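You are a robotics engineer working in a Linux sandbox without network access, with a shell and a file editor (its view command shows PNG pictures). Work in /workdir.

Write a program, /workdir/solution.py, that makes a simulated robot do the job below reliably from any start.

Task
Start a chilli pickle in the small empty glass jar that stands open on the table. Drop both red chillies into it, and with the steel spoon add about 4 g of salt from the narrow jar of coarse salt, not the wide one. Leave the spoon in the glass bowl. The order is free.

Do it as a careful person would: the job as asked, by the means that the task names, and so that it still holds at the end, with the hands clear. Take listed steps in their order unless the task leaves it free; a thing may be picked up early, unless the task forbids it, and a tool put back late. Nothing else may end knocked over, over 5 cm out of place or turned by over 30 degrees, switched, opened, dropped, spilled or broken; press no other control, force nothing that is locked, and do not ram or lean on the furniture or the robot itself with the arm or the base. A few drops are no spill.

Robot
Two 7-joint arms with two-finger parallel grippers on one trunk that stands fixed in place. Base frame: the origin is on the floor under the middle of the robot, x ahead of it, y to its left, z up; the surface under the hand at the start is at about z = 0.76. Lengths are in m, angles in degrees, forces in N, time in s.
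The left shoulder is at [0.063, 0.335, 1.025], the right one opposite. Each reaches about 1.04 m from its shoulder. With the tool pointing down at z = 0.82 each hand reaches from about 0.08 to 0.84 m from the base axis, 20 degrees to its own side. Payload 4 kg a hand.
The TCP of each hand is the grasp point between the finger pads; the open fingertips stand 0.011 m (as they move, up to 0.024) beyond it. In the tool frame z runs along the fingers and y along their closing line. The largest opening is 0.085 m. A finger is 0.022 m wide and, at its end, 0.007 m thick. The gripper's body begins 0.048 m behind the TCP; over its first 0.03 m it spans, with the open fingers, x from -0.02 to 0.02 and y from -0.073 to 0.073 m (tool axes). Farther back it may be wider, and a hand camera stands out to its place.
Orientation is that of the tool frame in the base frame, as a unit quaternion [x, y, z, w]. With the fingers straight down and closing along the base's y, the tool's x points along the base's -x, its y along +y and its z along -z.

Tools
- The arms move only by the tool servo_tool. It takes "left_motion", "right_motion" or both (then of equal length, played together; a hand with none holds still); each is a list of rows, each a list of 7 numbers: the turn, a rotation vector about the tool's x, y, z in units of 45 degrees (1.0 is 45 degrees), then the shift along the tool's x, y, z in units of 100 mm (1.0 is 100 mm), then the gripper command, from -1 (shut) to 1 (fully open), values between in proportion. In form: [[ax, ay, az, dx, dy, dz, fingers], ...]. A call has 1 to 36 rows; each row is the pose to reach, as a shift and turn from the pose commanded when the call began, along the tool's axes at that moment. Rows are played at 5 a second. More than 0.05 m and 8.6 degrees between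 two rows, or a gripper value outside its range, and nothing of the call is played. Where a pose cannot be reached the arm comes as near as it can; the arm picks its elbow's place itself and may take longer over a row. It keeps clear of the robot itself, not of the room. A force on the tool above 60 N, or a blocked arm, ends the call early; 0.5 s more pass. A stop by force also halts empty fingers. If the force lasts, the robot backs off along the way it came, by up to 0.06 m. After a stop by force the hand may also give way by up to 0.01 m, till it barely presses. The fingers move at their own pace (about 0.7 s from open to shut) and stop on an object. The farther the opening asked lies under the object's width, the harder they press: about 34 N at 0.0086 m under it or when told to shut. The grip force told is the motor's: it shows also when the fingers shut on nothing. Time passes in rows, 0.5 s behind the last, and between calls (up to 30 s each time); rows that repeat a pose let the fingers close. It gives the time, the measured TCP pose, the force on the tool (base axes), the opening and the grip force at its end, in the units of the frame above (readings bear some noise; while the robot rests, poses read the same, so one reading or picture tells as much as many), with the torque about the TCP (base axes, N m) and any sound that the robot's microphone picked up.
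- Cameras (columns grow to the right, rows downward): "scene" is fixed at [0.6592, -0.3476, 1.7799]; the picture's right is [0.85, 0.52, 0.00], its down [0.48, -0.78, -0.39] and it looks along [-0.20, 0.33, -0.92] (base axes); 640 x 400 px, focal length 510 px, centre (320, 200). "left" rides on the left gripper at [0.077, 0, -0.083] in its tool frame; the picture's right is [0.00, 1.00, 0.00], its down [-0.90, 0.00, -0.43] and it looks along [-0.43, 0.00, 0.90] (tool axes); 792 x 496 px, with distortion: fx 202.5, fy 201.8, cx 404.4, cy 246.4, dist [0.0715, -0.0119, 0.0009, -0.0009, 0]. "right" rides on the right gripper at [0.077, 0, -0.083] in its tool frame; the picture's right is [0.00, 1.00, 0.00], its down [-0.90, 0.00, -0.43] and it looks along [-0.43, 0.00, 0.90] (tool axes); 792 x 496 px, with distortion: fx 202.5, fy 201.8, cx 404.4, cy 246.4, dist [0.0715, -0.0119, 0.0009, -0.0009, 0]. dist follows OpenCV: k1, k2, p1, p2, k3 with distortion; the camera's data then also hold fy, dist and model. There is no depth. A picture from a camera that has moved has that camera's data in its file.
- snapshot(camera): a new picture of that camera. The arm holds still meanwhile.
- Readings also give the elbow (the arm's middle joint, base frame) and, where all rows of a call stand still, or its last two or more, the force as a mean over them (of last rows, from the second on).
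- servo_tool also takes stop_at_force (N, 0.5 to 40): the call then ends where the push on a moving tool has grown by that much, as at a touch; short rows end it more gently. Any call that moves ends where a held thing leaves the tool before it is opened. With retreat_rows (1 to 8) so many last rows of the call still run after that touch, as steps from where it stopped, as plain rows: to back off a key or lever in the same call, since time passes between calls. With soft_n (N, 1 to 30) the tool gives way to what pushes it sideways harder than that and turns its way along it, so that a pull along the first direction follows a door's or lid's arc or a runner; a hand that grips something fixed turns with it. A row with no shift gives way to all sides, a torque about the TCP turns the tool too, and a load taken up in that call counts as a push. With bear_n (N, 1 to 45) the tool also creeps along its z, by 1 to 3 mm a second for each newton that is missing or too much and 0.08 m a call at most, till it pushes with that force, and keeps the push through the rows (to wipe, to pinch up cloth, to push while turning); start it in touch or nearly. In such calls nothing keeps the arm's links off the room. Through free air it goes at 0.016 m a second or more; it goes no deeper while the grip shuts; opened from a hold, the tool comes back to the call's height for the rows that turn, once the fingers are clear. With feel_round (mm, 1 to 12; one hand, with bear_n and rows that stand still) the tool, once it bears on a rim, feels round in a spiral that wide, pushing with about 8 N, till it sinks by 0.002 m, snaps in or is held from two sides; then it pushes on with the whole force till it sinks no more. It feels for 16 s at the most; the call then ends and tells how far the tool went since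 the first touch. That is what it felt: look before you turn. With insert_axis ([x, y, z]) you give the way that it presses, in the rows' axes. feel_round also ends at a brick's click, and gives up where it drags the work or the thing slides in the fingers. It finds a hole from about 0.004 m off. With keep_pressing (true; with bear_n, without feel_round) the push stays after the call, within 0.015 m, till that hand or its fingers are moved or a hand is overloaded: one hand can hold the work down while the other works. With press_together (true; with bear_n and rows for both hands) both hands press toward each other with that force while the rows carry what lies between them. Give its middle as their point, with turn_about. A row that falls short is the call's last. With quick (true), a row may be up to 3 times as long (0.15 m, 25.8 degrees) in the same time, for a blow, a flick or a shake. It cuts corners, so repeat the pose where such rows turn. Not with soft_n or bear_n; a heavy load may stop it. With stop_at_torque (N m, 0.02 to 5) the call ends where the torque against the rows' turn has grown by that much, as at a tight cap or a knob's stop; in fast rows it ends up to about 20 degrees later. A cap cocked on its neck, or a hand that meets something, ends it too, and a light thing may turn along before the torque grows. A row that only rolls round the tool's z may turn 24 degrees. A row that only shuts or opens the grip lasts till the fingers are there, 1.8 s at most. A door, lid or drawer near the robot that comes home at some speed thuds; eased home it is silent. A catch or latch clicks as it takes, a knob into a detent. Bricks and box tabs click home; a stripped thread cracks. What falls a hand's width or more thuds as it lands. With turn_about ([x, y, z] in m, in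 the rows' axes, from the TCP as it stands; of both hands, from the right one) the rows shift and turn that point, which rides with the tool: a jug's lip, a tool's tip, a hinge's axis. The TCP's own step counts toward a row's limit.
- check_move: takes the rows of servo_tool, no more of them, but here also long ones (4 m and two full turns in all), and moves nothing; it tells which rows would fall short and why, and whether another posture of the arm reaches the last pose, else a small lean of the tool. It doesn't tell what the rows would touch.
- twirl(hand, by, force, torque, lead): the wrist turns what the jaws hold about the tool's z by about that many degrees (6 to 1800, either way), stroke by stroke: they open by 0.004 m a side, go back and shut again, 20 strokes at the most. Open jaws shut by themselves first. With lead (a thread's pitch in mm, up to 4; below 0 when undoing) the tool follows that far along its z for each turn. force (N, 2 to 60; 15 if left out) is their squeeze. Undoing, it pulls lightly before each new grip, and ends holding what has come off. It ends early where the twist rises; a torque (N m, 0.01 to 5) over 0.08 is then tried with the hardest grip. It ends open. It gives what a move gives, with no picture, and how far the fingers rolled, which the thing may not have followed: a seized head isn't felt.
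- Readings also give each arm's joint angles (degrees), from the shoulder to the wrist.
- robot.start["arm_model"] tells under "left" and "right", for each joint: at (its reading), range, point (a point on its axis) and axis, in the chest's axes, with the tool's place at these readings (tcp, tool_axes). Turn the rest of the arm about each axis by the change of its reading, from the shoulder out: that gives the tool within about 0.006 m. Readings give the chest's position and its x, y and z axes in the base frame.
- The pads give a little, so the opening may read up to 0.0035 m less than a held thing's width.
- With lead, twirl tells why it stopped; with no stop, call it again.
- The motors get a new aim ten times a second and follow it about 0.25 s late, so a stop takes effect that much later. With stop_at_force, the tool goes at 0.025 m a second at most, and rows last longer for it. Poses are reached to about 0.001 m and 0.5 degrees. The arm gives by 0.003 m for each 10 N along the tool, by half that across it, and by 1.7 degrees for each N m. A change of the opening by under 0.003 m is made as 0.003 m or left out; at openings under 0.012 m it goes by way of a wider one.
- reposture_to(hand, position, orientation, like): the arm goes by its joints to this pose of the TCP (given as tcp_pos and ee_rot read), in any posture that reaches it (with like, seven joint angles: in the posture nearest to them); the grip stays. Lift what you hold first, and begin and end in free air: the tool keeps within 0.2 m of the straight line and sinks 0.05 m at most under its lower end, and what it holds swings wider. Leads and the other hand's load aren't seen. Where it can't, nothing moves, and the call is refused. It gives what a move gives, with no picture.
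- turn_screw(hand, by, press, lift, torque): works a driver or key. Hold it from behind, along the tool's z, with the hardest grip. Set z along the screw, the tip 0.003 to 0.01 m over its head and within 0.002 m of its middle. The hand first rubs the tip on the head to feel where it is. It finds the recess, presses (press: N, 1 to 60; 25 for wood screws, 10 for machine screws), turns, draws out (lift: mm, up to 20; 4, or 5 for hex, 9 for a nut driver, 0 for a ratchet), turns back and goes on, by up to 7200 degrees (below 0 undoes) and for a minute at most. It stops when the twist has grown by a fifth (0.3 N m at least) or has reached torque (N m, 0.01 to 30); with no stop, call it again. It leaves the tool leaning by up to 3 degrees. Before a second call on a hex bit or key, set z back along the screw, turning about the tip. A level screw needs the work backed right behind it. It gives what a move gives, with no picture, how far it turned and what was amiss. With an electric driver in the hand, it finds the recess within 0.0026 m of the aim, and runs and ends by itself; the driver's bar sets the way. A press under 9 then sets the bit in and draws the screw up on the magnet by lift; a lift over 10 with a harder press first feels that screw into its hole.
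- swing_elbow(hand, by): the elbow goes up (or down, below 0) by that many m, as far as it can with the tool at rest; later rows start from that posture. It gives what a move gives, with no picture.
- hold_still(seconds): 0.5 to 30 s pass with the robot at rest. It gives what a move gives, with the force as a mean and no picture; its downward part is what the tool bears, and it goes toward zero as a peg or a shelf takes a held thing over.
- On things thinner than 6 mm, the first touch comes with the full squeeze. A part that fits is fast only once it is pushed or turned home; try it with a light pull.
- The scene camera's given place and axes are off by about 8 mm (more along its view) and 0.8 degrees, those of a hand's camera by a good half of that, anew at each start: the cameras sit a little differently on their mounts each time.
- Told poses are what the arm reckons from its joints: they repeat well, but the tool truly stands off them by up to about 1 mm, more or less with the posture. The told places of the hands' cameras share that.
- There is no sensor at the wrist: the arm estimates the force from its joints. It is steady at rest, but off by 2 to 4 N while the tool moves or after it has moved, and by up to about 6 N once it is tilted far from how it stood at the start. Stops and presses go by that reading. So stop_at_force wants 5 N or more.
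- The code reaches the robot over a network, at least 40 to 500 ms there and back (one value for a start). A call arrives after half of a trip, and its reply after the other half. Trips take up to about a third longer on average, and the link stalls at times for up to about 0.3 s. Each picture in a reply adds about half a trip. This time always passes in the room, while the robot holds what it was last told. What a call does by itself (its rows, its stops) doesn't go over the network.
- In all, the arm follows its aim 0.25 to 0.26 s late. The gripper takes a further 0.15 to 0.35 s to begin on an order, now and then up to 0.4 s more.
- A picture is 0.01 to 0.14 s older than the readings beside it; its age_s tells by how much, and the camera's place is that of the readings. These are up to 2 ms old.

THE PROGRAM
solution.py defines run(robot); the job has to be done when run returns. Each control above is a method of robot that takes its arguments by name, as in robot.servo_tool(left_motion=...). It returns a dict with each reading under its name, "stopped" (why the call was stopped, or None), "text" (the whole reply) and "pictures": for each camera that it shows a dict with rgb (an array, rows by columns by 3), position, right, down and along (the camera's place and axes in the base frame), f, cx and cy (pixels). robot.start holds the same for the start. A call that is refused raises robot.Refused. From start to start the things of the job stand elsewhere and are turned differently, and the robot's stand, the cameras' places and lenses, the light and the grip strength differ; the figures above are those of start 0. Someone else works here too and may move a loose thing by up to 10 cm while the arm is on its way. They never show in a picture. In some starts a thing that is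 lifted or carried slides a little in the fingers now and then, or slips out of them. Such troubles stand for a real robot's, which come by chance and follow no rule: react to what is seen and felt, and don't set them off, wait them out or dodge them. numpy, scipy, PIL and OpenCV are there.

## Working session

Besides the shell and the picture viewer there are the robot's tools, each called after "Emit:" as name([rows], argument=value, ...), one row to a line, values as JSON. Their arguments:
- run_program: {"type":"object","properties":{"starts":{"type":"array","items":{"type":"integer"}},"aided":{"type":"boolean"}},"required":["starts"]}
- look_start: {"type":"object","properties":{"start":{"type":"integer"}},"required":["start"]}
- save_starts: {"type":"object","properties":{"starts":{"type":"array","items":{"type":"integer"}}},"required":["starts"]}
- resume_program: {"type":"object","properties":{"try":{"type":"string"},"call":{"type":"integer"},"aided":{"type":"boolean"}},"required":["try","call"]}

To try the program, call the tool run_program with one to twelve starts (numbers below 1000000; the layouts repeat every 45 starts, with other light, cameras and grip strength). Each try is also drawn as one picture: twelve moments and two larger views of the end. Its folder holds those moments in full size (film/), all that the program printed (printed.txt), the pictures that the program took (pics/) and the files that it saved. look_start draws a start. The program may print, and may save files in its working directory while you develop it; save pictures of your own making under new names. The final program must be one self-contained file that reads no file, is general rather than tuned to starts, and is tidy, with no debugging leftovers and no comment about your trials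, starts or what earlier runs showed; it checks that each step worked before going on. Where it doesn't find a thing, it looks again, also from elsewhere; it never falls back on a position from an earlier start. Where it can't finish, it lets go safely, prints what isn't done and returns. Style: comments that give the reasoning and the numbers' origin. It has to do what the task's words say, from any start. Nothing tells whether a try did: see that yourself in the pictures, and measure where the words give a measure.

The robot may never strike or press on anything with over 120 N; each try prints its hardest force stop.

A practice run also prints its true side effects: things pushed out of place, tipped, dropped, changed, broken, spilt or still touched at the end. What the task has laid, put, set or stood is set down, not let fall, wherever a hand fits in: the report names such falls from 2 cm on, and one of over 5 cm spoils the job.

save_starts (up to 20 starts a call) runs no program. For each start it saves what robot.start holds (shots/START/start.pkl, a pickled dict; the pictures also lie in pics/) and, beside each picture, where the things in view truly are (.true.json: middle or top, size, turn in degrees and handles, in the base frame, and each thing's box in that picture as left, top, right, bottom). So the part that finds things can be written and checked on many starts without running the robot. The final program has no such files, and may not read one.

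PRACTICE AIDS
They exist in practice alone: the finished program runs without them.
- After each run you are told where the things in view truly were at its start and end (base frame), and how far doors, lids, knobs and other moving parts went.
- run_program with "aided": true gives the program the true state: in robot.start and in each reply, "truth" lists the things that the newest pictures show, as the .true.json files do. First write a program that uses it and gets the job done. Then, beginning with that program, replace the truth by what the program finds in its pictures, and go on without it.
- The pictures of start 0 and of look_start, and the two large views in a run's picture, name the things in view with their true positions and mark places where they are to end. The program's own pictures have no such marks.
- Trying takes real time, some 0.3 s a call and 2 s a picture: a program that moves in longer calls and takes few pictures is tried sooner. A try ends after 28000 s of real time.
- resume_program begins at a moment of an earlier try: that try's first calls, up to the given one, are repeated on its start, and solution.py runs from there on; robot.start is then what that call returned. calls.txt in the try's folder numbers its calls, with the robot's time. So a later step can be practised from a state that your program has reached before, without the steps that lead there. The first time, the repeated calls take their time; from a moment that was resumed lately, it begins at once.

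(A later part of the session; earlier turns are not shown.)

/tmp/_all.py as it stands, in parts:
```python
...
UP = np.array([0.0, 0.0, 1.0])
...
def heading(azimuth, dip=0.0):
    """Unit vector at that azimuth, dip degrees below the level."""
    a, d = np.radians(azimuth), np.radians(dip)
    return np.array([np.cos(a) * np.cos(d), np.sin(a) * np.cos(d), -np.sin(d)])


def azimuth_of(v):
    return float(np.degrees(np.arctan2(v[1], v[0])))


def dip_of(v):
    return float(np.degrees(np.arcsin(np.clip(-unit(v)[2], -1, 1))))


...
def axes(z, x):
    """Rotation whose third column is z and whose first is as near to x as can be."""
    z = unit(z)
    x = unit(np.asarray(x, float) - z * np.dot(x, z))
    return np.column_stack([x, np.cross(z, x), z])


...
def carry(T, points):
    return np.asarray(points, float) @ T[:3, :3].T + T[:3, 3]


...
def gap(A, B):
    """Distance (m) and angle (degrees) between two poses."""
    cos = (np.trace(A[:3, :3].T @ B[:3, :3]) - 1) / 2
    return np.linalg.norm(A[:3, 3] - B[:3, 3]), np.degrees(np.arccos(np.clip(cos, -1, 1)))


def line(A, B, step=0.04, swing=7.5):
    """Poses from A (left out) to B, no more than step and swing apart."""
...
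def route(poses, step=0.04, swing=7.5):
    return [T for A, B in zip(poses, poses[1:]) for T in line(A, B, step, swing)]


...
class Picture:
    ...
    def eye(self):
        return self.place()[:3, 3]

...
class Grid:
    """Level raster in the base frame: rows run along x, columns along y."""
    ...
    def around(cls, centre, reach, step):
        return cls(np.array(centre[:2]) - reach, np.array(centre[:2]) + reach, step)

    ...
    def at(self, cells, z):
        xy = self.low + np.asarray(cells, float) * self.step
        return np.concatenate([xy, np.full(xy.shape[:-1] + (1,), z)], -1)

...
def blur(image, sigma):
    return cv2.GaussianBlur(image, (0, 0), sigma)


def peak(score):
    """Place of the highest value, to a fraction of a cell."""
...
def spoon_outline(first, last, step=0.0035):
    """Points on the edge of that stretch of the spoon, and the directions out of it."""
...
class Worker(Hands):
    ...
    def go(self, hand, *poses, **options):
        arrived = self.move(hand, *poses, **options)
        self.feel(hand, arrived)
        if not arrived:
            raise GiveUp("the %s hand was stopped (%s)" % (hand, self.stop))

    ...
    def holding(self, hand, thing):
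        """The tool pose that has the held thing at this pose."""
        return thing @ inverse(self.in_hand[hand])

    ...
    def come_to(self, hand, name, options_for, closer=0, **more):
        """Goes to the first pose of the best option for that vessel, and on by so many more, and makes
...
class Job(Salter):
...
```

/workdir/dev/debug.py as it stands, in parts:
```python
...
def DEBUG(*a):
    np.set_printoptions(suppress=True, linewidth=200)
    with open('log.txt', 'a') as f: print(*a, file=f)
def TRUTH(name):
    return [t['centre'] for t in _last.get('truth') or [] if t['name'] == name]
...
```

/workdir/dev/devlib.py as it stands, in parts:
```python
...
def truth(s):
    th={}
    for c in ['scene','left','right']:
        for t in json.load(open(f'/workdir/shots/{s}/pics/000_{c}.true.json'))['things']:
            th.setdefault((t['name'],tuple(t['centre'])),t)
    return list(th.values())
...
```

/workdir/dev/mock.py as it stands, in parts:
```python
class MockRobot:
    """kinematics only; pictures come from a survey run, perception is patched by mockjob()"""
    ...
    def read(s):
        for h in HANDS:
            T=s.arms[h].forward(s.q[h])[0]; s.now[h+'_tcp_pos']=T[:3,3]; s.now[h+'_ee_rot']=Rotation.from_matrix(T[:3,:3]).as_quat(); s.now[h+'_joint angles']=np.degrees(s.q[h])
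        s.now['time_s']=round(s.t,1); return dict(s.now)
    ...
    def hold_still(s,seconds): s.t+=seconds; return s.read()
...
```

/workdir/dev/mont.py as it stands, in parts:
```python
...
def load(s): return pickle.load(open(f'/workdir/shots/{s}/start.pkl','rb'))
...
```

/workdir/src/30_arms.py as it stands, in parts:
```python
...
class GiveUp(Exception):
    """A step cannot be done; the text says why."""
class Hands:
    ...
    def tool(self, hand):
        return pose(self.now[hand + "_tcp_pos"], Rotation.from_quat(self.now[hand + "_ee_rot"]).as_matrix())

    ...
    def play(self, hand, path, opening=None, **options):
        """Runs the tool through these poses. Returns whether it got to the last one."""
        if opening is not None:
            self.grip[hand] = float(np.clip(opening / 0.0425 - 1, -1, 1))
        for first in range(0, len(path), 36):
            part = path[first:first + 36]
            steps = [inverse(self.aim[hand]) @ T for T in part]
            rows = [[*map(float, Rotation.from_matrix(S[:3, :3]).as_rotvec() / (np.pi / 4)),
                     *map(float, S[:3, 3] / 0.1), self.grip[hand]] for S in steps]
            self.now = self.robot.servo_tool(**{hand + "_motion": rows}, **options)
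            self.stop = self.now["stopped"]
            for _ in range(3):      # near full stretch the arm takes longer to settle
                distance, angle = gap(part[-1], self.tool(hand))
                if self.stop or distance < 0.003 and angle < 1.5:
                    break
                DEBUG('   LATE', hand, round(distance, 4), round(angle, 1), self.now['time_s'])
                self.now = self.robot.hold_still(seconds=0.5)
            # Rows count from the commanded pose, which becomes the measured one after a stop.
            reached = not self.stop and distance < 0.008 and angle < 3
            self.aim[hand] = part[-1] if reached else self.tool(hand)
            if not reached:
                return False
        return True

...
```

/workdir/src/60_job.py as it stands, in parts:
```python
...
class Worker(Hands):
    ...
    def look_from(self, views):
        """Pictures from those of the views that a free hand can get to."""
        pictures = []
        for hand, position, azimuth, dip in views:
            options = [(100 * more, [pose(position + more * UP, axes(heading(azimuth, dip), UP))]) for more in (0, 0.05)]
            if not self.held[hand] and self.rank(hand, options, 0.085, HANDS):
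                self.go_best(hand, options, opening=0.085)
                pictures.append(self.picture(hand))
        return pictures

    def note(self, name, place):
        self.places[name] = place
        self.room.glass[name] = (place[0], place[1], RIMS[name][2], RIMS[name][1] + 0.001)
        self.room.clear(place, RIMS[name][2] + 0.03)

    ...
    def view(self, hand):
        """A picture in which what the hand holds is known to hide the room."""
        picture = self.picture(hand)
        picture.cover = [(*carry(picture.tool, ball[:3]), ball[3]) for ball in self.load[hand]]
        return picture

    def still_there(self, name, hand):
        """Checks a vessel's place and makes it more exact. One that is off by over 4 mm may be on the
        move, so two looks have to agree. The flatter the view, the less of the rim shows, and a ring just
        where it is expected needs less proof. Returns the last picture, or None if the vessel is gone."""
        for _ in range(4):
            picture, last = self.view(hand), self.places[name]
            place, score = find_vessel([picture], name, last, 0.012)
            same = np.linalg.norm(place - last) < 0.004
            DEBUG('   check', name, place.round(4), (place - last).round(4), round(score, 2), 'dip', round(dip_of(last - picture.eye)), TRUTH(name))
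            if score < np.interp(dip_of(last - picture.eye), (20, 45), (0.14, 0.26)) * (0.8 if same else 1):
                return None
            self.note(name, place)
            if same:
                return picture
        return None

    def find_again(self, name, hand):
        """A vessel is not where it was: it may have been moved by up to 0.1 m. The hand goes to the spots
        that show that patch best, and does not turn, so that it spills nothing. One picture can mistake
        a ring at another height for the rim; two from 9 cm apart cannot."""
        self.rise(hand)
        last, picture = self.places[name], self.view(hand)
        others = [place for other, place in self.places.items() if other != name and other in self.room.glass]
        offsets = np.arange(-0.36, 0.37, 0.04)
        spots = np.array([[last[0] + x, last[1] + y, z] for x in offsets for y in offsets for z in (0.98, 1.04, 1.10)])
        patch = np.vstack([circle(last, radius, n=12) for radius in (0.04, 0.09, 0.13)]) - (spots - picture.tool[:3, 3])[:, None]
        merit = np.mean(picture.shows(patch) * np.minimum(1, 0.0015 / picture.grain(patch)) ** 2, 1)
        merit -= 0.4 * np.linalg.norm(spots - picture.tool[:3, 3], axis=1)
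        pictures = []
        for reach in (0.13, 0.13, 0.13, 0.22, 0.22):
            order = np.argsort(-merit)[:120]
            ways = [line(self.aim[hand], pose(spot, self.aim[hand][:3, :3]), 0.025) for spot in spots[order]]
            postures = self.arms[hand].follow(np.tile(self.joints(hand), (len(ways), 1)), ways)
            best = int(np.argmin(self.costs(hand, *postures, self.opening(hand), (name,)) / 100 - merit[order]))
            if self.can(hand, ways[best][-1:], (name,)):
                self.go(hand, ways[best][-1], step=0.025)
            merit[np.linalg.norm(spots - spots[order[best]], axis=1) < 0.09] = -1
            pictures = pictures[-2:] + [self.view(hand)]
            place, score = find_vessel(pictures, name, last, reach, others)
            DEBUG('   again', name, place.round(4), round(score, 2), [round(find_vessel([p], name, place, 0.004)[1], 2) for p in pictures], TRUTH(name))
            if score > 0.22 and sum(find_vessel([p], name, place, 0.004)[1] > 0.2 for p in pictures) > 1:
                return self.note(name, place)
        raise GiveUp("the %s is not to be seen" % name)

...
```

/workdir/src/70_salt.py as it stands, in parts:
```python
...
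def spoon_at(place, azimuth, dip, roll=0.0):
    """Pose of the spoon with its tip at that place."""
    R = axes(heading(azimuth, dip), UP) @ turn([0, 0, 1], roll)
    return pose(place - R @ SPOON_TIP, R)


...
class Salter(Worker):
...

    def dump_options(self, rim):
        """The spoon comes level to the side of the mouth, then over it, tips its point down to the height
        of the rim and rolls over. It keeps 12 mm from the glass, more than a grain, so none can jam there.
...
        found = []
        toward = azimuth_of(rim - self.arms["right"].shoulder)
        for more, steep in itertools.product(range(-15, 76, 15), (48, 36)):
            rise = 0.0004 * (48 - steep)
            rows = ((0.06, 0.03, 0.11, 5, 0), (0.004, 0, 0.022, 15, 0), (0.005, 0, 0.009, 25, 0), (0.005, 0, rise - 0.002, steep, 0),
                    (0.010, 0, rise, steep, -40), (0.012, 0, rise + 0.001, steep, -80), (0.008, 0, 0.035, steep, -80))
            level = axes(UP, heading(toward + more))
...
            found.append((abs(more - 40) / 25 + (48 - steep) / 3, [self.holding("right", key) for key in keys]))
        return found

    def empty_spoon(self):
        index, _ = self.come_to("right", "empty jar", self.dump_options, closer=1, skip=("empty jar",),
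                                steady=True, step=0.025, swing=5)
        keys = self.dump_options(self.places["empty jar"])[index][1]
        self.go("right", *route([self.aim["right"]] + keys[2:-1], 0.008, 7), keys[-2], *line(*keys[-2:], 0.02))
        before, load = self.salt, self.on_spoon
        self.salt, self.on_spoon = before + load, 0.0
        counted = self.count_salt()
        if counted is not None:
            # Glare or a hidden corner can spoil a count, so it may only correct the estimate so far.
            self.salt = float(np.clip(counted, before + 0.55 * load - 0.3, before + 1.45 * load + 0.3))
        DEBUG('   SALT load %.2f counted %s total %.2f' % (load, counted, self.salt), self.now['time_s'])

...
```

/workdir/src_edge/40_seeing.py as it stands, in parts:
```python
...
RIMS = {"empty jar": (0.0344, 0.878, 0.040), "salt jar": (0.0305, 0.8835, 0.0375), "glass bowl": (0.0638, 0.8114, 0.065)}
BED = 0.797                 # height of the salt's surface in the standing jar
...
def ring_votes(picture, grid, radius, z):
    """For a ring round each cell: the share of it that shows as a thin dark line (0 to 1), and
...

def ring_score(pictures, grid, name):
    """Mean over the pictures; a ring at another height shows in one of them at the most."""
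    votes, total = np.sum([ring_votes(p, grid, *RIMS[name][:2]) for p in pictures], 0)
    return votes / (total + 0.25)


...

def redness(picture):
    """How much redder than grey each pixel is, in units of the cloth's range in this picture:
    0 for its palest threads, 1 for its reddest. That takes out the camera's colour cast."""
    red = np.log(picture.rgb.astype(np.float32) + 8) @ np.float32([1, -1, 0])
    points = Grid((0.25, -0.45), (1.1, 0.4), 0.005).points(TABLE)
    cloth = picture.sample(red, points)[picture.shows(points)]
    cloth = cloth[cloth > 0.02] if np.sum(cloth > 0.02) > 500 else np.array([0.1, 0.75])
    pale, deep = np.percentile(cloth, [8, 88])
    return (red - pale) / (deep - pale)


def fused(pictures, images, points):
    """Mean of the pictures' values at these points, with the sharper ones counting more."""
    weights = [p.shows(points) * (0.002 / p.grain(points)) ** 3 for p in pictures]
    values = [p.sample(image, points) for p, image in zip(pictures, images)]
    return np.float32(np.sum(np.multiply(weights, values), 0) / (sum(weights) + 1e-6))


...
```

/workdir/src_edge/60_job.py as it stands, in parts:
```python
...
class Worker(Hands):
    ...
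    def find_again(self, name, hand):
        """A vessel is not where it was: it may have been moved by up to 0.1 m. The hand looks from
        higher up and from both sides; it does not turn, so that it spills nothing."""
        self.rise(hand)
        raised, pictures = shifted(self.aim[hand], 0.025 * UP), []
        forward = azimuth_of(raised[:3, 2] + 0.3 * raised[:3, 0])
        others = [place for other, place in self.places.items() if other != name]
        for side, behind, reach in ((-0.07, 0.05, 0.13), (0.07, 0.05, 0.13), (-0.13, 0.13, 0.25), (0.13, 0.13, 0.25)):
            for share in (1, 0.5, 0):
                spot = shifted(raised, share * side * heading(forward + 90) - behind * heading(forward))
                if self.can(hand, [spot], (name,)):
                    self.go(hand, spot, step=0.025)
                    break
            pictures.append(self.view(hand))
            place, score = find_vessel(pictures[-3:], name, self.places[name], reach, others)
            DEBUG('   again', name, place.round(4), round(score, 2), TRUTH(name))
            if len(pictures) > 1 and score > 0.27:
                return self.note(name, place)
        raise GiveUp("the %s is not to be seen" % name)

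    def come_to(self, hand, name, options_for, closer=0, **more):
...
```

View /workdir/view/a.png

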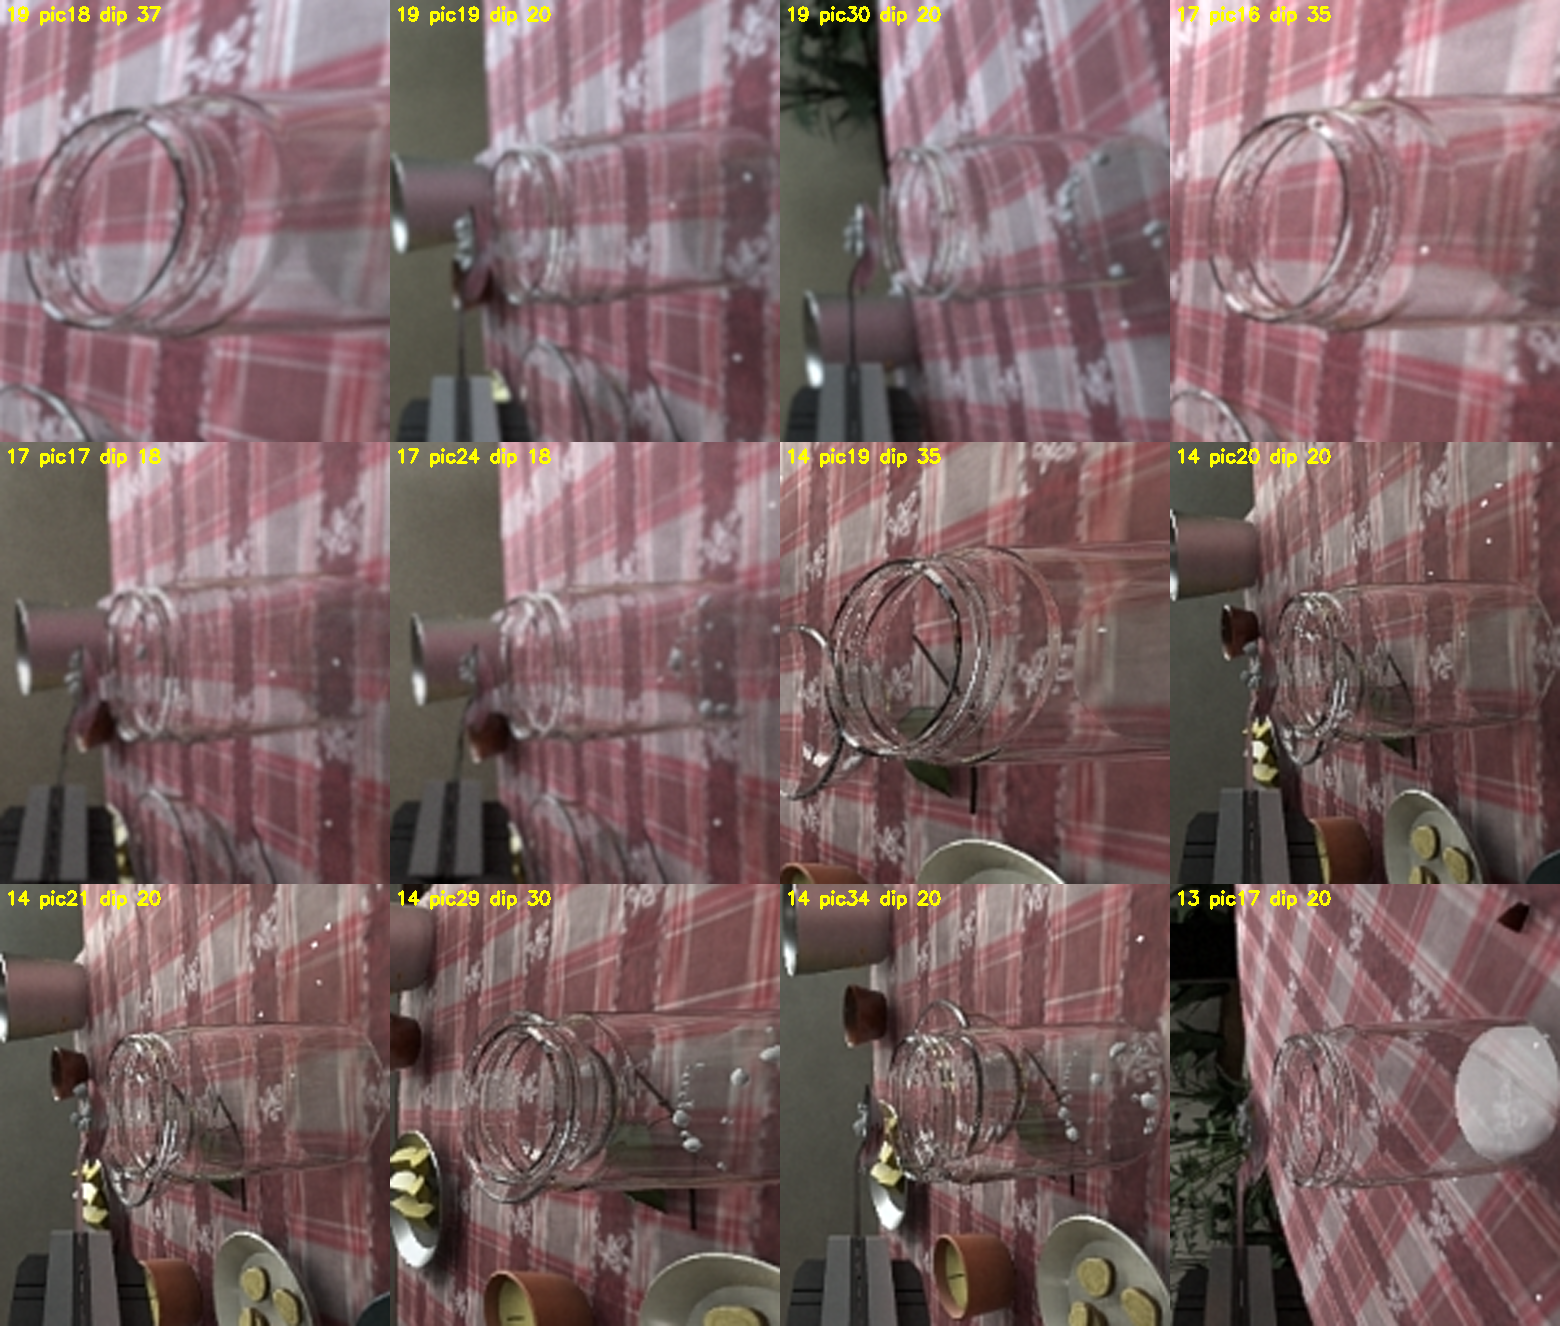

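```bash
cd /workdir && cat > /tmp/w4.py <<'EOF'
exec(open('/workdir/dev/devlib.py').read())
for d in sorted(glob.glob('/workdir/runs/01[1-8]_start*')):
    if not os.path.exists(d+'/metas.pkl'): continue
    M=pickle.load(open(d+'/metas.pkl','rb')); s=int(d.split('start')[1]); known={}; out=[]
    for t in truth(s): known.setdefault(t['name'],[]).append(np.array(t['centre']))
    for k,m in enumerate(M):
        for t in m['truth'] or []:
            c=np.array(t['centre'])
            if t['name'] in('salt jar','glass bowl','chilli') and c[2]<0.83 and not(t['name']=='chilli' and c[2]>0.77) and t['name'] in known:
                dd=min(np.linalg.norm(c-x) for x in known[t['name']])
                if dd>0.012:
                    if not(t['name']=='chilli' and abs(c[0]-.509)<.003 or t['name']=='chilli' and abs(c[0]-.559)<.003): out.append('%.0f %s %s %.3f %s'%(m['time'],t['name'],c,dd,m['chain'][1:3]))
                    known[t['name']].append(c)
    print(os.path.basename(d),out)
EOF
python3 /tmp/w4.py; grep -h -E "check|again|STEP|dump|SALT" runs/011_start4/log.txt runs/011_start6/log.txt | cut -c1-150; ls runs | head -30
```

```text
012_start3 []
012_start5 []
012_start7 []
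012_start8 []
013_start0 []
013_start10 []
013_start18 ["34 chilli [ 1.021 -0.301  0.763] 0.244 ['pick_chilli', 'add_chillies']", "34 chilli [ 0.977 -0.257  0.763] 0.062 ['pick_chilli', 'add_chillies']"]
013_start2 []
014_start0 []
014_start10 []
014_start18 ["31 chilli [ 0.927 -0.208  0.764] 0.267 ['survey', 'look_around']", "82 chilli [ 1.021 -0.301  0.763] 0.132 ['pick_chilli', 'add_chillies']", "82 chilli [ 0.977 -0.257  0.763] 0.062 ['pick_chilli', 'add_chillies']"]
014_start2 []
015_start11 []
015_start12 ["174 salt jar [0.926 0.256 0.821] 0.082 ['pick_chilli', 'add_chillies']"]
015_start5 []
015_start8 ["161 salt jar [0.787 0.062 0.822] 0.018 ['return_spoon', 'insist']", "176 salt jar [0.798 0.075 0.822] 0.017 ['pick_chilli', 'add_chillies']", "188 salt jar [0.783 0.076 0.822] 0.015 ['still_there', 'come_to']", "214 salt jar [0.784 0.089 0.822] 0.013 ['still_there', 'come_to']", "221 salt jar [0.784 0.102 0.822] 0.013 ['find_again', 'come_to']"]
016_start11 []
016_start12 []
016_start5 []
016_start8 []
017_start11 []
017_start12 []
017_start5 ["156 glass bowl [0.695 0.121 0.787] 0.015 ['run', '<module>']", "246 glass bowl [0.704 0.131 0.787] 0.013 ['run', '<module>']"]
017_start8 []
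018_start13 []
018_start14 []
018_start17 []
018_start19 []
   check glass bowl [-0.0003 -0.0001  0.    ] 0.62
   check glass bowl [-0.0008 -0.0005  0.    ] 0.61
   check salt jar [-0.0004  0.0007  0.    ] 0.59
   check empty jar [-0.0005 -0.0011  0.    ] 0.17
   again empty jar [0.6606 0.0827 0.878 ] 0.34
   again empty jar [ 0.6424 -0.0219  0.878 ] 0.3
   check empty jar [0.0117 0.0114 0.    ] 0.02
   again empty jar [0.6839 0.0539 0.878 ] 0.31
   again empty jar [ 0.5012 -0.055   0.878 ] 0.23
   again empty jar [ 0.4018 -0.0643  0.878 ] 0.26
   again empty jar [ 0.4619 -0.1568  0.878 ] 0.23
   check glass bowl [-0.0013  0.0004  0.    ] 0.57
   check glass bowl [0.0025 0.0001 0.    ] 0.56
   check salt jar [0.0007 0.0001 0.    ] 0.54
   check empty jar [-0.0003  0.0023  0.    ] 0.18
   again empty jar [ 0.7831 -0.0341  0.878 ] 0.48
   again empty jar [ 0.7811 -0.0335  0.878 ] 0.35
   check empty jar [0.0014 0.0029 0.    ] 0.24
dumped 120.5 [-8, 31, 7, 138, 12, -58, -7] [1, 41, -4, 93, -85, 34, 9] 0.0755 0.0131
dumped 169.0 [-8, 31, 8, 138, 13, -59, -7] [-51, 61, -61, 122, 17, -3, 165] 0.0755 0.0131
   check glass bowl [-0.002  -0.0005  0.    ] 0.41
003_start0
004_start0
005_start2
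006_start2
007_start2
008_start2
009_start1
009_start18
009_start3
009_start4
009_start5
009_start6
010_start1
010_start4
010_start6
010_start9
011_start1
011_start4
011_start6
011_start9
012_start3
012_start5
012_start7
012_start8
013_start0
013_start10
013_start18
013_start2
014_start0
014_start10
```

```bash
cd /workdir && for s in 12 8; do echo == $s; grep -v -E "pic |cand|held spoon" runs/015_start$s/log.txt | cut -c1-170 | head -60; cat runs/015_start$s/printed.txt; done
```

```text
== 12
salt jar [1.0064 0.2656 0.8835] 0.43
glass bowl [0.6382 0.158  0.8114] 0.51
empty jar [ 0.6609 -0.0075  0.878 ] 0.51
   spoon [ 5.9831  6.1556  0.0587 25.0702  0.0006] 0.43
STEP look over the table 15.6
   check glass bowl [0.6373 0.1576 0.8114] [-0.0009 -0.0004  0.    ] 0.62 [[0.638, 0.158, 0.787]]
   spoon [ 6.0749  5.0749  0.0733 24.9673 -0.0006] 0.29
   grasp left spoon 0.0129 30.1 [0.5, -1.9, 0.4] 33.8
   check glass bowl [0.6375 0.1586 0.8114] [0.0002 0.001  0.    ] 0.65 [[0.638, 0.158, 0.787]]
   spoon [215.1779   7.1119   0.064   27.0859   0.001 ] 0.39
   grasp right spoon 0.0131 29.9 [-2.6, -0.7, 0.5] 56.6
SLIP the spoon slipped out of the right hand 59.7 None [array([0.52, 0.33, 1.05]), array([0.549, 0.09 , 0.91 ])]
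   check glass bowl [0.6375 0.1577 0.8114] [-0.     -0.0009  0.    ] 0.68 [[0.638, 0.158, 0.787]]
   spoon [219.0272   6.1343   0.0579  23.6213   0.0004] 0.42
   check glass bowl [0.6377 0.1583 0.8114] [0.0001 0.0007 0.    ] 0.64 [[0.638, 0.158, 0.787]]
   spoon [218.9048   5.5853   0.059   25.6577   0.0003] 0.32
   grasp right spoon 0.0131 29.7 [-2.1, -0.4, -0.6] 69.3
   check salt jar [1.0065 0.2661 0.8835] [0.     0.0005 0.    ] 0.78 [[1.007, 0.266, 0.821]]
   check salt jar [1.006  0.266  0.8835] [-0.0005 -0.0001  0.    ] 0.75 [[1.007, 0.266, 0.821]]
   grasp left salt jar 0.0743 29.7 [0.7, -0.5, 0.9] 85.0
   held jar [ 0.0645 -0.0013 -0.0166 15.0103] 0.42 [0.36, 0.26, 0.26, 0.42, 0.28, 0.29, 0.29]
   camera in jar frame [-0.0609 -0.0013  0.0293]
   stations [0.5 1.  1.1 1.3 1.6 1.7] [0.7  0.1  1.03] 0
   held jar [ 0.0697 -0.0007 -0.0217 20.0787] 0.43 [0.29, 0.43, 0.34, 0.28, 0.43, 0.31, 0.43]
   camera in jar frame [-0.0551 -0.0007  0.0279]
   LOAD False 0.05 102.0
   LOAD True 1.64 107.3
   scooped 0.072 heap 0.0688
   LOAD True 3.53 112.7
   scooped 0.0737 heap 0.0683
   elbow right [0.042 0.153 0.021] [-23.  60. -13. 108.  91. -82. -12.] (np.float64(0.0004201659717019846), np.float64(0.23463223071433553)) 119.1
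   check empty jar [ 0.6603 -0.0067  0.878 ] [-0.0006  0.0009  0.    ] 0.32 [[0.661, -0.008, 0.819]]
   check empty jar [ 0.6606 -0.0082  0.878 ] [ 0.0003 -0.0016  0.    ] 0.33 [[0.661, -0.008, 0.819]]
   top view [0.6606 0.0057 0.878 ] 0.69 [[0.661, 0.005, 0.819]]
   top view [0.6608 0.0098 0.878 ] 0.68 [[0.661, 0.008, 0.819]]
   SALT load 3.53 counted 4.647252071759839 total 4.65 129.8
STEP add the salt 129.8
   elbow left [-0.    -0.085  0.031] [ -6.  66. -12.  51.  78. -12. -61.] (np.float64(0.0025220873221072455), np.float64(0.48216586530276945)) 144.4
   held jar [ 0.0534 -0.001  -0.0066 11.7635] 0.4 [0.39, 0.18, 0.15, 0.36, 0.29, 0.39, 0.4]
STEP put the salt jar back 148.3
   check glass bowl [0.6377 0.1585 0.8114] [0.0001 0.0002 0.    ] 0.45 [[0.638, 0.158, 0.787]]
   check glass bowl [0.6372 0.1577 0.8114] [-0.0005 -0.0009  0.    ] 0.52 [[0.638, 0.158, 0.787]]
   spoon [251.1152 -36.2598   0.0798  25.5493  -0.0008] 0.19
STEP leave the spoon in the glass bowl 166.6
   pinch plans [(np.float64(33.2), 'left'), (np.float64(11.4), 'right')]
   elbow right [-0.038 -0.192  0.052] [64. 30.  5. 97. -3. 54.  7.] (np.float64(0.0008298152386817644), np.float64(0.15394532117814266)) 173.5
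   pod [0.2867 0.0739 0.7645] [array([0.2887, 0.0764, 0.7645])] (0.0, (1, 0, 0)) [[0.284, 0.072, 0.763], [0.293, -0.211, 0.764]]
   grasp right chilli 0.0092 30.5 [-0.4, 0.3, 2.0] 178.1
   check empty jar [0.6599 0.0099 0.878 ] [-0.0009  0.0001  0.    ] 0.09 [[0.657, 0.042, 0.819]]
   again empty jar [0.657 0.04  0.878] 0.31 [[0.657, 0.04, 0.819]]
   again empty jar [0.6568 0.04   0.878 ] 0.48 [[0.657, 0.039, 0.819]]
   check empty jar [0.6557 0.0407 0.878 ] [-0.0011  0.0008  0.    ] 0.57 [[0.657, 0.04, 0.819]]
   check empty jar [0.6553 0.0443 0.878 ] [-0.0004  0.0036  0.    ] 0.62 [[0.656, 0.043, 0.819]]
   check empty jar [0.654  0.0481 0.878 ] [-0.0013  0.0038  0.    ] 0.76 [[0.654, 0.047, 0.819]]
   check empty jar [0.6543 0.0474 0.878 ] [ 0.0004 -0.0007  0.    ] 0.74 [[0.655, 0.046, 0.819]]
   dropped 0 428 [[0.662, 0.051, 0.804], [0.293, -0.211, 0.764]]
   pinch plans [(np.float64(37.6), 'left'), (np.float64(8.6), 'right')]
   pod [ 0.2947 -0.2058  0.7645] [array([ 0.2962, -0.2089,  0.7645])] (0.0, (1, 0, 0)) [[0.661, 0.052, 0.804], [0.293, -0.211, 0.764], [0.509, -0.203, 0.764], [0.509, -0.
   grasp right chilli 0.0099 30.4 [0.2, 1.4, 1.4] 208.5
   check empty jar [0.6529 0.0456 0.878 ] [-0.0014 -0.0018  0.    ] 0.55 [[0.654, 0.044, 0.819]]
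the spoon slipped out of the right hand
Not done: put the salt jar back (the left hand was stopped (None)).
Not done: leave the spoon in the glass bowl (the left hand did not get through).
In the jar: about 4.6 g of salt and 2 red chillies.
== 8
salt jar [0.7955 0.0473 0.8835] 0.61
glass bowl [0.6381 0.2079 0.8114] 0.54
empty jar [ 0.635  -0.0038  0.878 ] 0.55
   spoon [ 6.5384  6.8014  0.0553 24.4892  0.0006] 0.42
STEP look over the table 15.8
   check glass bowl [0.6381 0.2081 0.8114] [-0.      0.0002  0.    ] 0.68 [[0.638, 0.208, 0.787]]
   spoon [ 6.8727  8.2536  0.0666 24.4459 -0.0007] 0.33
   grasp left spoon 0.0132 41.5 [1.0, -0.2, 1.8] 34.4
SLIP the spoon slipped out of the left hand 39.8 None [array([0.692, 0.132, 0.856]), array([ 0.68 , -0.169,  1.02 ])]
   check glass bowl [0.6379 0.2075 0.8114] [-0.0002 -0.0006  0.    ] 0.68 [[0.638, 0.208, 0.787]]
   spoon [318.0322   2.3125   0.0568  22.6965  -0.0006] 0.47
   check glass bowl [0.6378 0.208  0.8114] [-0.      0.0005  0.    ] 0.65 [[0.638, 0.208, 0.787]]
   spoon [317.9972   4.051    0.0649  24.736   -0.0006] 0.38
   grasp left spoon 0.0132 41.4 [0.4, 1.6, -0.4] 52.1
   elbow right [-0.058  0.065  0.021] [ 33.  45. -11. 128.   2. -57.   8.] (np.float64(0.000749173859175192), np.float64(0.36029701050196694)) 70.2
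   check glass bowl [0.6375 0.2084 0.8114] [-0.0004  0.0005  0.    ] 0.57 [[0.638, 0.208, 0.787]]
   spoon [221.0118   3.4333   0.054   21.8021   0.0004] 0.32
   grasp right spoon 0.0132 41.4 [-1.6, -2.5, 1.7] 75.2
   check salt jar [0.7947 0.0473 0.8835] [-0.0008 -0.0001  0.    ] 0.74 [[0.796, 0.047, 0.821]]
   check salt jar [0.7954 0.0477 0.8835] [0.0006 0.0004 0.    ] 0.71 [[0.796, 0.047, 0.821]]
   grasp left salt jar 0.0739 41.7 [-0.3, 1.2, 0.9] 94.2
   held jar [ 0.0678 -0.0002 -0.0241 21.0744] 0.64 [0.64, 0.61, 0.64, 0.31, 0.61, 0.35, 0.64]
   camera in jar frame [-0.0517 -0.0002  0.0298]
   stations [0.2 0.7 1.4 1.4 1.5 1.5] [0.7  0.1  1.03] 0
   held jar [ 0.0637 -0.0001 -0.0247 23.3692] 0.68 [0.56, 0.68, 0.68, 0.58, 0.45, 0.56, 0.22]
   camera in jar frame [-0.0482 -0.0001  0.0354]
   LOAD False 0.0 109.3
   LOAD True 1.35 114.7
   scooped 0.0721 heap 0.0694
   LOAD True 2.58 120.2
   scooped 0.0746 heap 0.0708
   check empty jar [ 0.6355 -0.0029  0.878 ] [0.0005 0.0009 0.    ] 0.21 [[0.635, -0.004, 0.819]]
   again empty jar [ 0.5313 -0.0487  0.878 ] 0.32 [[0.635, -0.004, 0.819]]
   again empty jar [ 0.5148 -0.1284  0.878 ] 0.2 [[0.635, -0.004, 0.819]]
   again empty jar [ 0.5463 -0.1709  0.878 ] 0.3 [[0.635, -0.004, 0.819]]
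STEP add the salt 135.8
   held jar [ 0.0611 -0.0003 -0.0267 27.1085] 0.63 [0.63, 0.63, 0.55, 0.63, 0.63, 0.37, 0.55]
   held jar [ 0.0619 -0.0002 -0.0263 26.8943] 0.74 [0.74, 0.74, 0.65, 0.74, 0.45, 0.74, 0.47]
   set down True None [ 0.00094505 -0.00052044  0.00212236] [2.2, 1.4, 2.6]
   check salt jar [0.7875 0.0523 0.8835] [-0.0079  0.0047  0.001 ] 0.72 [[0.79, 0.053, 0.822]]
   check salt jar [0.7879 0.0532 0.8835] [0.0004 0.0008 0.    ] 0.71 [[0.789, 0.054, 0.822]]
STEP put the salt jar back 160.8
   check glass bowl [0.6379 0.2084 0.8114] [ 0.0004 -0.0001  0.    ] 0.57 [[0.638, 0.208, 0.787]]
   check glass bowl [0.6382 0.2086 0.8114] [0.0003 0.0002 0.    ] 0.57 [[0.638, 0.208, 0.787]]
   spoon [221.9872   2.6752   0.0632  26.0304   0.0004] 0.29
STEP leave the spoon in the glass bowl 172.1
   pinch plans [(np.float64(23.7), 'left'), (np.float64(10.2), 'right')]
   pod [ 0.4076 -0.2876  0.7645] [array([ 0.4082, -0.2862,  0.7645])] (0.0, (-1, 0, 0)) [[0.41, 0.039, 0.763], [0.411, -0.291, 0.764], [0.508, -0.285, 0.763], [0.509, -0.
   grasp right chilli 0.0099 41.6 [-0.6, -0.8, 1.0] 181.4
   check empty jar [ 0.5388 -0.1597  0.878 ] [-0.0075  0.0111  0.    ] 0.09 [[0.635, -0.004, 0.819]]
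   again empty jar [ 0.5349 -0.1588  0.878 ] 0.38 [[0.635, -0.004, 0.819]]
   again empty jar [ 0.5346 -0.1588  0.878 ] 0.25 [[0.635, -0.004, 0.819]]
   again empty jar [ 0.5365 -0.3798  0.878 ] 0.29 [[0.635, -0.004, 0.819]]
   check empty jar [ 0.5252 -0.3841  0.878 ] [-0.0114 -0.0042  0.    ] 0.06 [[0.635, -0.004, 0.819]]
   again empty jar [ 0.4481 -0.4623  0.878 ] 0.32 [[0.635, -0.004, 0.819]]
   again empty jar [ 0.6004 -0.3386  0.878 ] 0.14 [[0.635, -0.004, 0.819]]
   again empty jar [ 0.4389 -0.1306  0.878 ] 0.32 [[0.635, -0.004, 0.819]]
   check empty jar [ 0.4276 -0.1386  0.878 ] [-0.0113 -0.008   0.    ] 0.07 [[0.635, -0.004, 0.819]]
   again empty jar [ 0.5108 -0.1431  0.878 ] 0.44 [[0.635, -0.004, 0.819]]
   again empty jar [ 0.3687 -0.2588  0.878 ] 0.17 [[0.635, -0.004, 0.819]]
the spoon slipped out of the left hand
Not done: add the salt (the right hand has no clear way to the place).
Not done: drop both red chillies in (the right hand has no clear way to the place).
In the jar: about 0.0 g of salt and 0 red chillies.
```

```bash
cd /workdir
python3 - <<'EOF'
p='/workdir/src/70_salt.py'; s=open(p).read()
def rep(a,b):
    global s
    assert s.count(a)==1,(s.count(a),a)
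    s=s.replace(a,b)
def between(a,b,new):
    global s
    i=s.index(a); j=s.index(b,i) if b else len(s)
    s=s[:i]+new+s[j:]
between('    def dump_options','        before, load = self.salt','''    def dump_options(self, rim):
        """The spoon first tips its point up, so that the salt rolls back to its middle. Then it goes down into
        the jar as it tips forward, its point 7 mm from the far wall and its handle 4 mm over the near rim: the
        grains slide off 30 to 60 mm deep. From the rim's height they would hit the floor hard enough to jolt
        the jar along. Rows: the tip's place ahead of, left of and over the mouth's middle; dip; roll."""
        found = []
        toward = azimuth_of(rim - self.arms["right"].shoulder)
        for more, steep, lifted in itertools.product(range(-15, 76, 15), (52, 44, 36), (-16, -6, 5)):
            depth = 0.0605 * np.tan(np.radians(steep)) - 0.001
            rows = ((0.06, 0.03, 0.125 - 0.003 * lifted, lifted, 0), (0.06, 0.03, 0.11, 5, 0), (0.022, 0, 0.013, 7, 0),
                    (0.024, 0, -0.006, 16, 0), (0.025, 0, -0.019, 23, 0), (0.029, 0, -0.033, 30, 0),
                    (0.030, 0, -0.0605 * np.tan(np.radians(15 + steep / 2)) + 0.001, 15 + steep / 2, 0), (0.030, 0, -depth, steep, 0),
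                    (0.025, 0, 0.016 - depth, steep, -35), (0.023, 0, 0.02 - depth, steep, -70), (0.018, 0, 0.03, steep, -70))
            level = axes(UP, heading(toward + more))
            keys = [spoon_at(rim + level @ place, toward + more, dip, roll) for *place, dip, roll in rows]
            found.append((abs(more - 40) / 25 + (52 - steep) / 3 + (lifted + 16) / 3, [self.holding("right", key) for key in keys]))
        return found

    def empty_spoon(self):
        index, _ = self.come_to("right", "empty jar", self.dump_options, closer=1, skip=("empty jar",),
                                steady=True, step=0.025, swing=5)
        _, _, over, *inside, out = self.dump_options(self.places["empty jar"])[index][1]
        self.go("right", *line(self.aim["right"], over, 0.02), *route([over] + inside, 0.022, 8.2), *line(inside[-1], out, 0.02), swing=8.3)
''')
open(p,'w').write(s)
EOF
cat > /tmp/clr.py <<'EOF'
exec(open('/workdir/dev/devlib.py').read()); exec(open('/workdir/dev/mock.py').read())
r=MockRobot(13); j=Job(r); j.in_hand['right']=np.eye(4); rim=np.array([0.8,0,0.878])
e=spoon_outline(0.04,1,0.001)[0]; pts=[e,e-[0.001,0,0]]
t=np.linspace(0,2*np.pi,40)
for f in (0.3,0.6,0.8): pts.append(np.column_stack([np.full(40,-0.0045-0.0075*(1-f*f)),0.0185*f*np.sin(t),0.14+0.028*f*np.cos(t)]))
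pts=np.vstack(pts)
prof=np.array([[0.0354,0],[0.032,0],[0.032,-0.016],[0.0368,-0.027],[0.0368,-0.113],[0,-0.113]])
prof=np.vstack([np.linspace(a,b,60) for a,b in zip(prof,prof[1:])])
opts=j.dump_options(rim)
for k in (27,30,33):
    keys=opts[k][1]; print(k,opts[k][0])
    for A,B in zip(keys[1:],keys[2:]):
        best=(1,)
        for T in line(A,B,0.002,1):
            P=carry(T,pts)-rim; q=np.column_stack([np.hypot(P[:,0],P[:,1]),P[:,2]])
            d=np.linalg.norm(q[:,None]-prof,axis=-1); i=np.unravel_index(d.argmin(),d.shape)
            best=min(best,(d.min(),pts[i[0]][2],prof[i[1]][1]))
        print('   dip %.0f clearance %.1f at s=%.0f depth %.0f'%(dip_of(B[:3,2]),*(1000*np.array(best))))
EOF
python3 /tmp/clr.py
```

```text
27 0.4
   dip 7 clearance 15.7 at s=168 depth 0
   dip 16 clearance 8.0 at s=168 depth -6
   dip 23 clearance 3.7 at s=108 depth 0
   dip 30 clearance 3.0 at s=103 depth 0
   dip 41 clearance 3.1 at s=96 depth 0
   dip 52 clearance 3.6 at s=78 depth 0
   dip 52 clearance 4.4 at s=71 depth 0
   dip 52 clearance 5.7 at s=89 depth 0
   dip 52 clearance 6.1 at s=160 depth -16
30 3.0666666666666664
   dip 7 clearance 15.7 at s=168 depth 0
   dip 16 clearance 8.0 at s=168 depth -6
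   dip 23 clearance 3.7 at s=108 depth 0
   dip 30 clearance 3.0 at s=103 depth 0
   dip 37 clearance 3.2 at s=99 depth 0
   dip 44 clearance 3.8 at s=91 depth 0
   dip 44 clearance 4.7 at s=84 depth 0
   dip 44 clearance 8.0 at s=103 depth 0
   dip 44 clearance 6.7 at s=162 depth -16
33 5.733333333333333
   dip 7 clearance 15.7 at s=168 depth 0
   dip 16 clearance 8.0 at s=168 depth -6
   dip 23 clearance 3.7 at s=108 depth 0
   dip 30 clearance 3.0 at s=103 depth 0
   dip 33 clearance 3.2 at s=99 depth 0
   dip 36 clearance 3.4 at s=95 depth 0
   dip 36 clearance 3.8 at s=93 depth 0
   dip 36 clearance 6.6 at s=164 depth -16
   dip 36 clearance 7.1 at s=116 depth 0
```

```bash
cd /workdir && cat > dev/ed.py <<'EOF'
class Ed:
    def __init__(s,p): s.p='/workdir/'+p; s.s=open(s.p).read()
    def rep(s,a,b):
        assert s.s.count(a)==1,(s.s.count(a),a)
        s.s=s.s.replace(a,b); open(s.p,'w').write(s.s)
    def between(s,a,b,new):
        i=s.s.index(a); j=s.s.index(b,i) if b else len(s.s)
        s.s=s.s[:i]+new+s.s[j:]; open(s.p,'w').write(s.s)
EOF
python3 - <<'EOF'
exec(open('/workdir/dev/ed.py').read())
e=Ed('src/70_salt.py')
e.between('            depth = 0.0605','            level = axes','''            half, full = (0.003 - 0.0605 * np.tan(np.radians(dip)) for dip in (15 + steep / 2, steep))
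            rows = ((0.06, 0.03, 0.125 - 0.003 * lifted, lifted, 0), (0.06, 0.03, 0.11, 5, 0), (0.022, 0, 0.013, 7, 0),
                    (0.024, 0, -0.005, 15, 0), (0.025, 0, -0.018, 23, 0), (0.029, 0, -0.032, 30, 0),
                    (0.030, 0, half, 15 + steep / 2, 0), (0.030, 0, full, steep, 0),
                    (0.025, 0, full + 0.015, steep, -35), (0.023, 0, full + 0.018, steep, -70), (0.018, 0, 0.03, steep, -70))
''')
e=Ed('src/40_seeing.py')
e.between('def ring_score','def redness','''def vessel_scores(pictures, name, grid, apart=()):
    """How well that vessel's rim fits round each cell: about 0.5 for the real one, under 0.25 for chance.
    It is a mean over the pictures, and a ring at another height shows in one of them at the most.
    The salt jar must also show its white salt."""
    votes, total = np.sum([ring_votes(p, grid, *RIMS[name][:2]) for p in pictures], 0)
    score, points = votes / (total + 0.25), grid.points(BED)
    if name == "salt jar":
        white = np.clip((0.5 - fused(pictures, [redness(p) for p in pictures], points)) / 0.3, 0, 1)
        score *= 0.4 + 0.6 * blur(white, 0.01 / grid.step)
    for other in apart:
        score[np.linalg.norm(points[..., :2] - other[:2], axis=-1) < 0.06] = 0
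    return score


def find_vessel(pictures, name, near, reach, apart=()):
    """The best place for that vessel's rim within reach of near, and its score."""
    grid = Grid.around(near, reach + RIMS[name][0] + 0.006, 0.001 if reach < 0.05 else 0.002)
    within = np.abs(grid.points(0)[..., :2] - near[:2]).max(-1) <= reach
    cell, best = peak(vessel_scores(pictures, name, grid, apart) * within)
    return grid.at(cell, RIMS[name][1]), best


''')
e=Ed('src/60_job.py')
e.rep('''        pictures = []
        for reach in (0.13, 0.13, 0.13, 0.22, 0.22):
''','''        grid, pictures, scores = Grid.around(last, 0.28, 0.002), [], []
        away = np.linalg.norm(grid.points(last[2]) - last, axis=-1)
        for reach in (0, 0.13, 0.13, 0.21, 0.21):
''')
e.between('            pictures = pictures[-2:] + [self.view','        raise GiveUp("the %s is not to be seen"','''            pictures.append(self.view(hand))
            scores.append(ndimage.maximum_filter(vessel_scores(pictures[-1:], name, grid, others), 4))
            cell, score = peak(np.sort(scores, 0)[-2:].min(0) * (away < reach))
            DEBUG('   again', name, grid.at(cell, 0).round(4), round(score, 2), TRUTH(name))
            if score > 0.24:
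                return self.note(name, find_vessel(pictures, name, grid.at(cell, 0), 0.008)[0])
''')
e.rep("(20, 45), (0.14, 0.26))","(25, 45), (0.2, 0.27))")
e=Ed('src/30_arms.py')
e.between('            for _ in range(3):      # near full stretch','            # Rows count from','''            distance, angle = gap(part[-1], self.tool(hand))
            while not self.stop and (distance > 0.003 or angle > 1.5):      # near full stretch the arm settles slowly
                DEBUG('   LATE', hand, round(distance, 4), round(angle, 1), self.now['time_s'])
                self.now, before = self.robot.hold_still(seconds=0.5), distance + 0.002 * angle
                distance, angle = gap(part[-1], self.tool(hand))
                if distance + 0.002 * angle > before - 0.0005:
                    break
''')
EOF
(Q=1 python3 dev/t.py exp/none.py 0 2 3 5 7 8 9 10 11 12 13 14 15 > /tmp/m1.txt 2>&1 & Q=1 python3 dev/t.py exp/none.py 1 4 6 17 19 20 21 22 23 24 26 27 28 29 > /tmp/m2.txt 2>&1; wait); cat /tmp/m1.txt /tmp/m2.txt | grep -v "^In the jar: about 4.0 g of salt and 2" | paste -sd' ' | sed 's/== /\n/g'
```

```text
start 0 t 244 reposes 0 pics 38 cpu 6.2 
start 2 t 253 reposes 0 pics 38 cpu 6.6 
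start 3 t 248 reposes 0 pics 38 cpu 7.7 
start 5 t 248 reposes 0 pics 38 cpu 7.3 
start 7 t 263 reposes 0 pics 38 cpu 8.8 
start 8 t 259 reposes 1 pics 38 cpu 8.2 
start 9 t 254 reposes 0 pics 38 cpu 8.3 
start 10 t 252 reposes 1 pics 38 cpu 7.2 
start 11 t 252 reposes 0 pics 38 cpu 6.5 
start 12 t 257 reposes 0 pics 38 cpu 6.7 
start 13 t 251 reposes 0 pics 38 cpu 7.3 
start 14 t 249 reposes 0 pics 38 cpu 6.6 
start 15 t 251 reposes 0 pics 38 cpu 6.8 
start 1 t 251 reposes 0 pics 38 cpu 7.2 
start 4 t 262 reposes 1 pics 38 cpu 7.4 
start 6 t 249 reposes 0 pics 38 cpu 7.4 
start 17 t 256 reposes 1 pics 38 cpu 6.6 
start 19 t 248 reposes 0 pics 38 cpu 6.9 
start 20 t 252 reposes 0 pics 38 cpu 7.4 
start 21 t 247 reposes 0 pics 38 cpu 7.4 
start 22 t 250 reposes 0 pics 38 cpu 7.1 
start 23 t 254 reposes 0 pics 38 cpu 7.1 
start 24 t 239 reposes 0 pics 38 cpu 6.5 
start 26 t 264 reposes 2 pics 38 cpu 6.3 
start 27 t 249 reposes 1 pics 38 cpu 6.5 
start 28 t 248 reposes 0 pics 38 cpu 6.9 
start 29 t 252 reposes 0 pics 38 cpu 6.2
```

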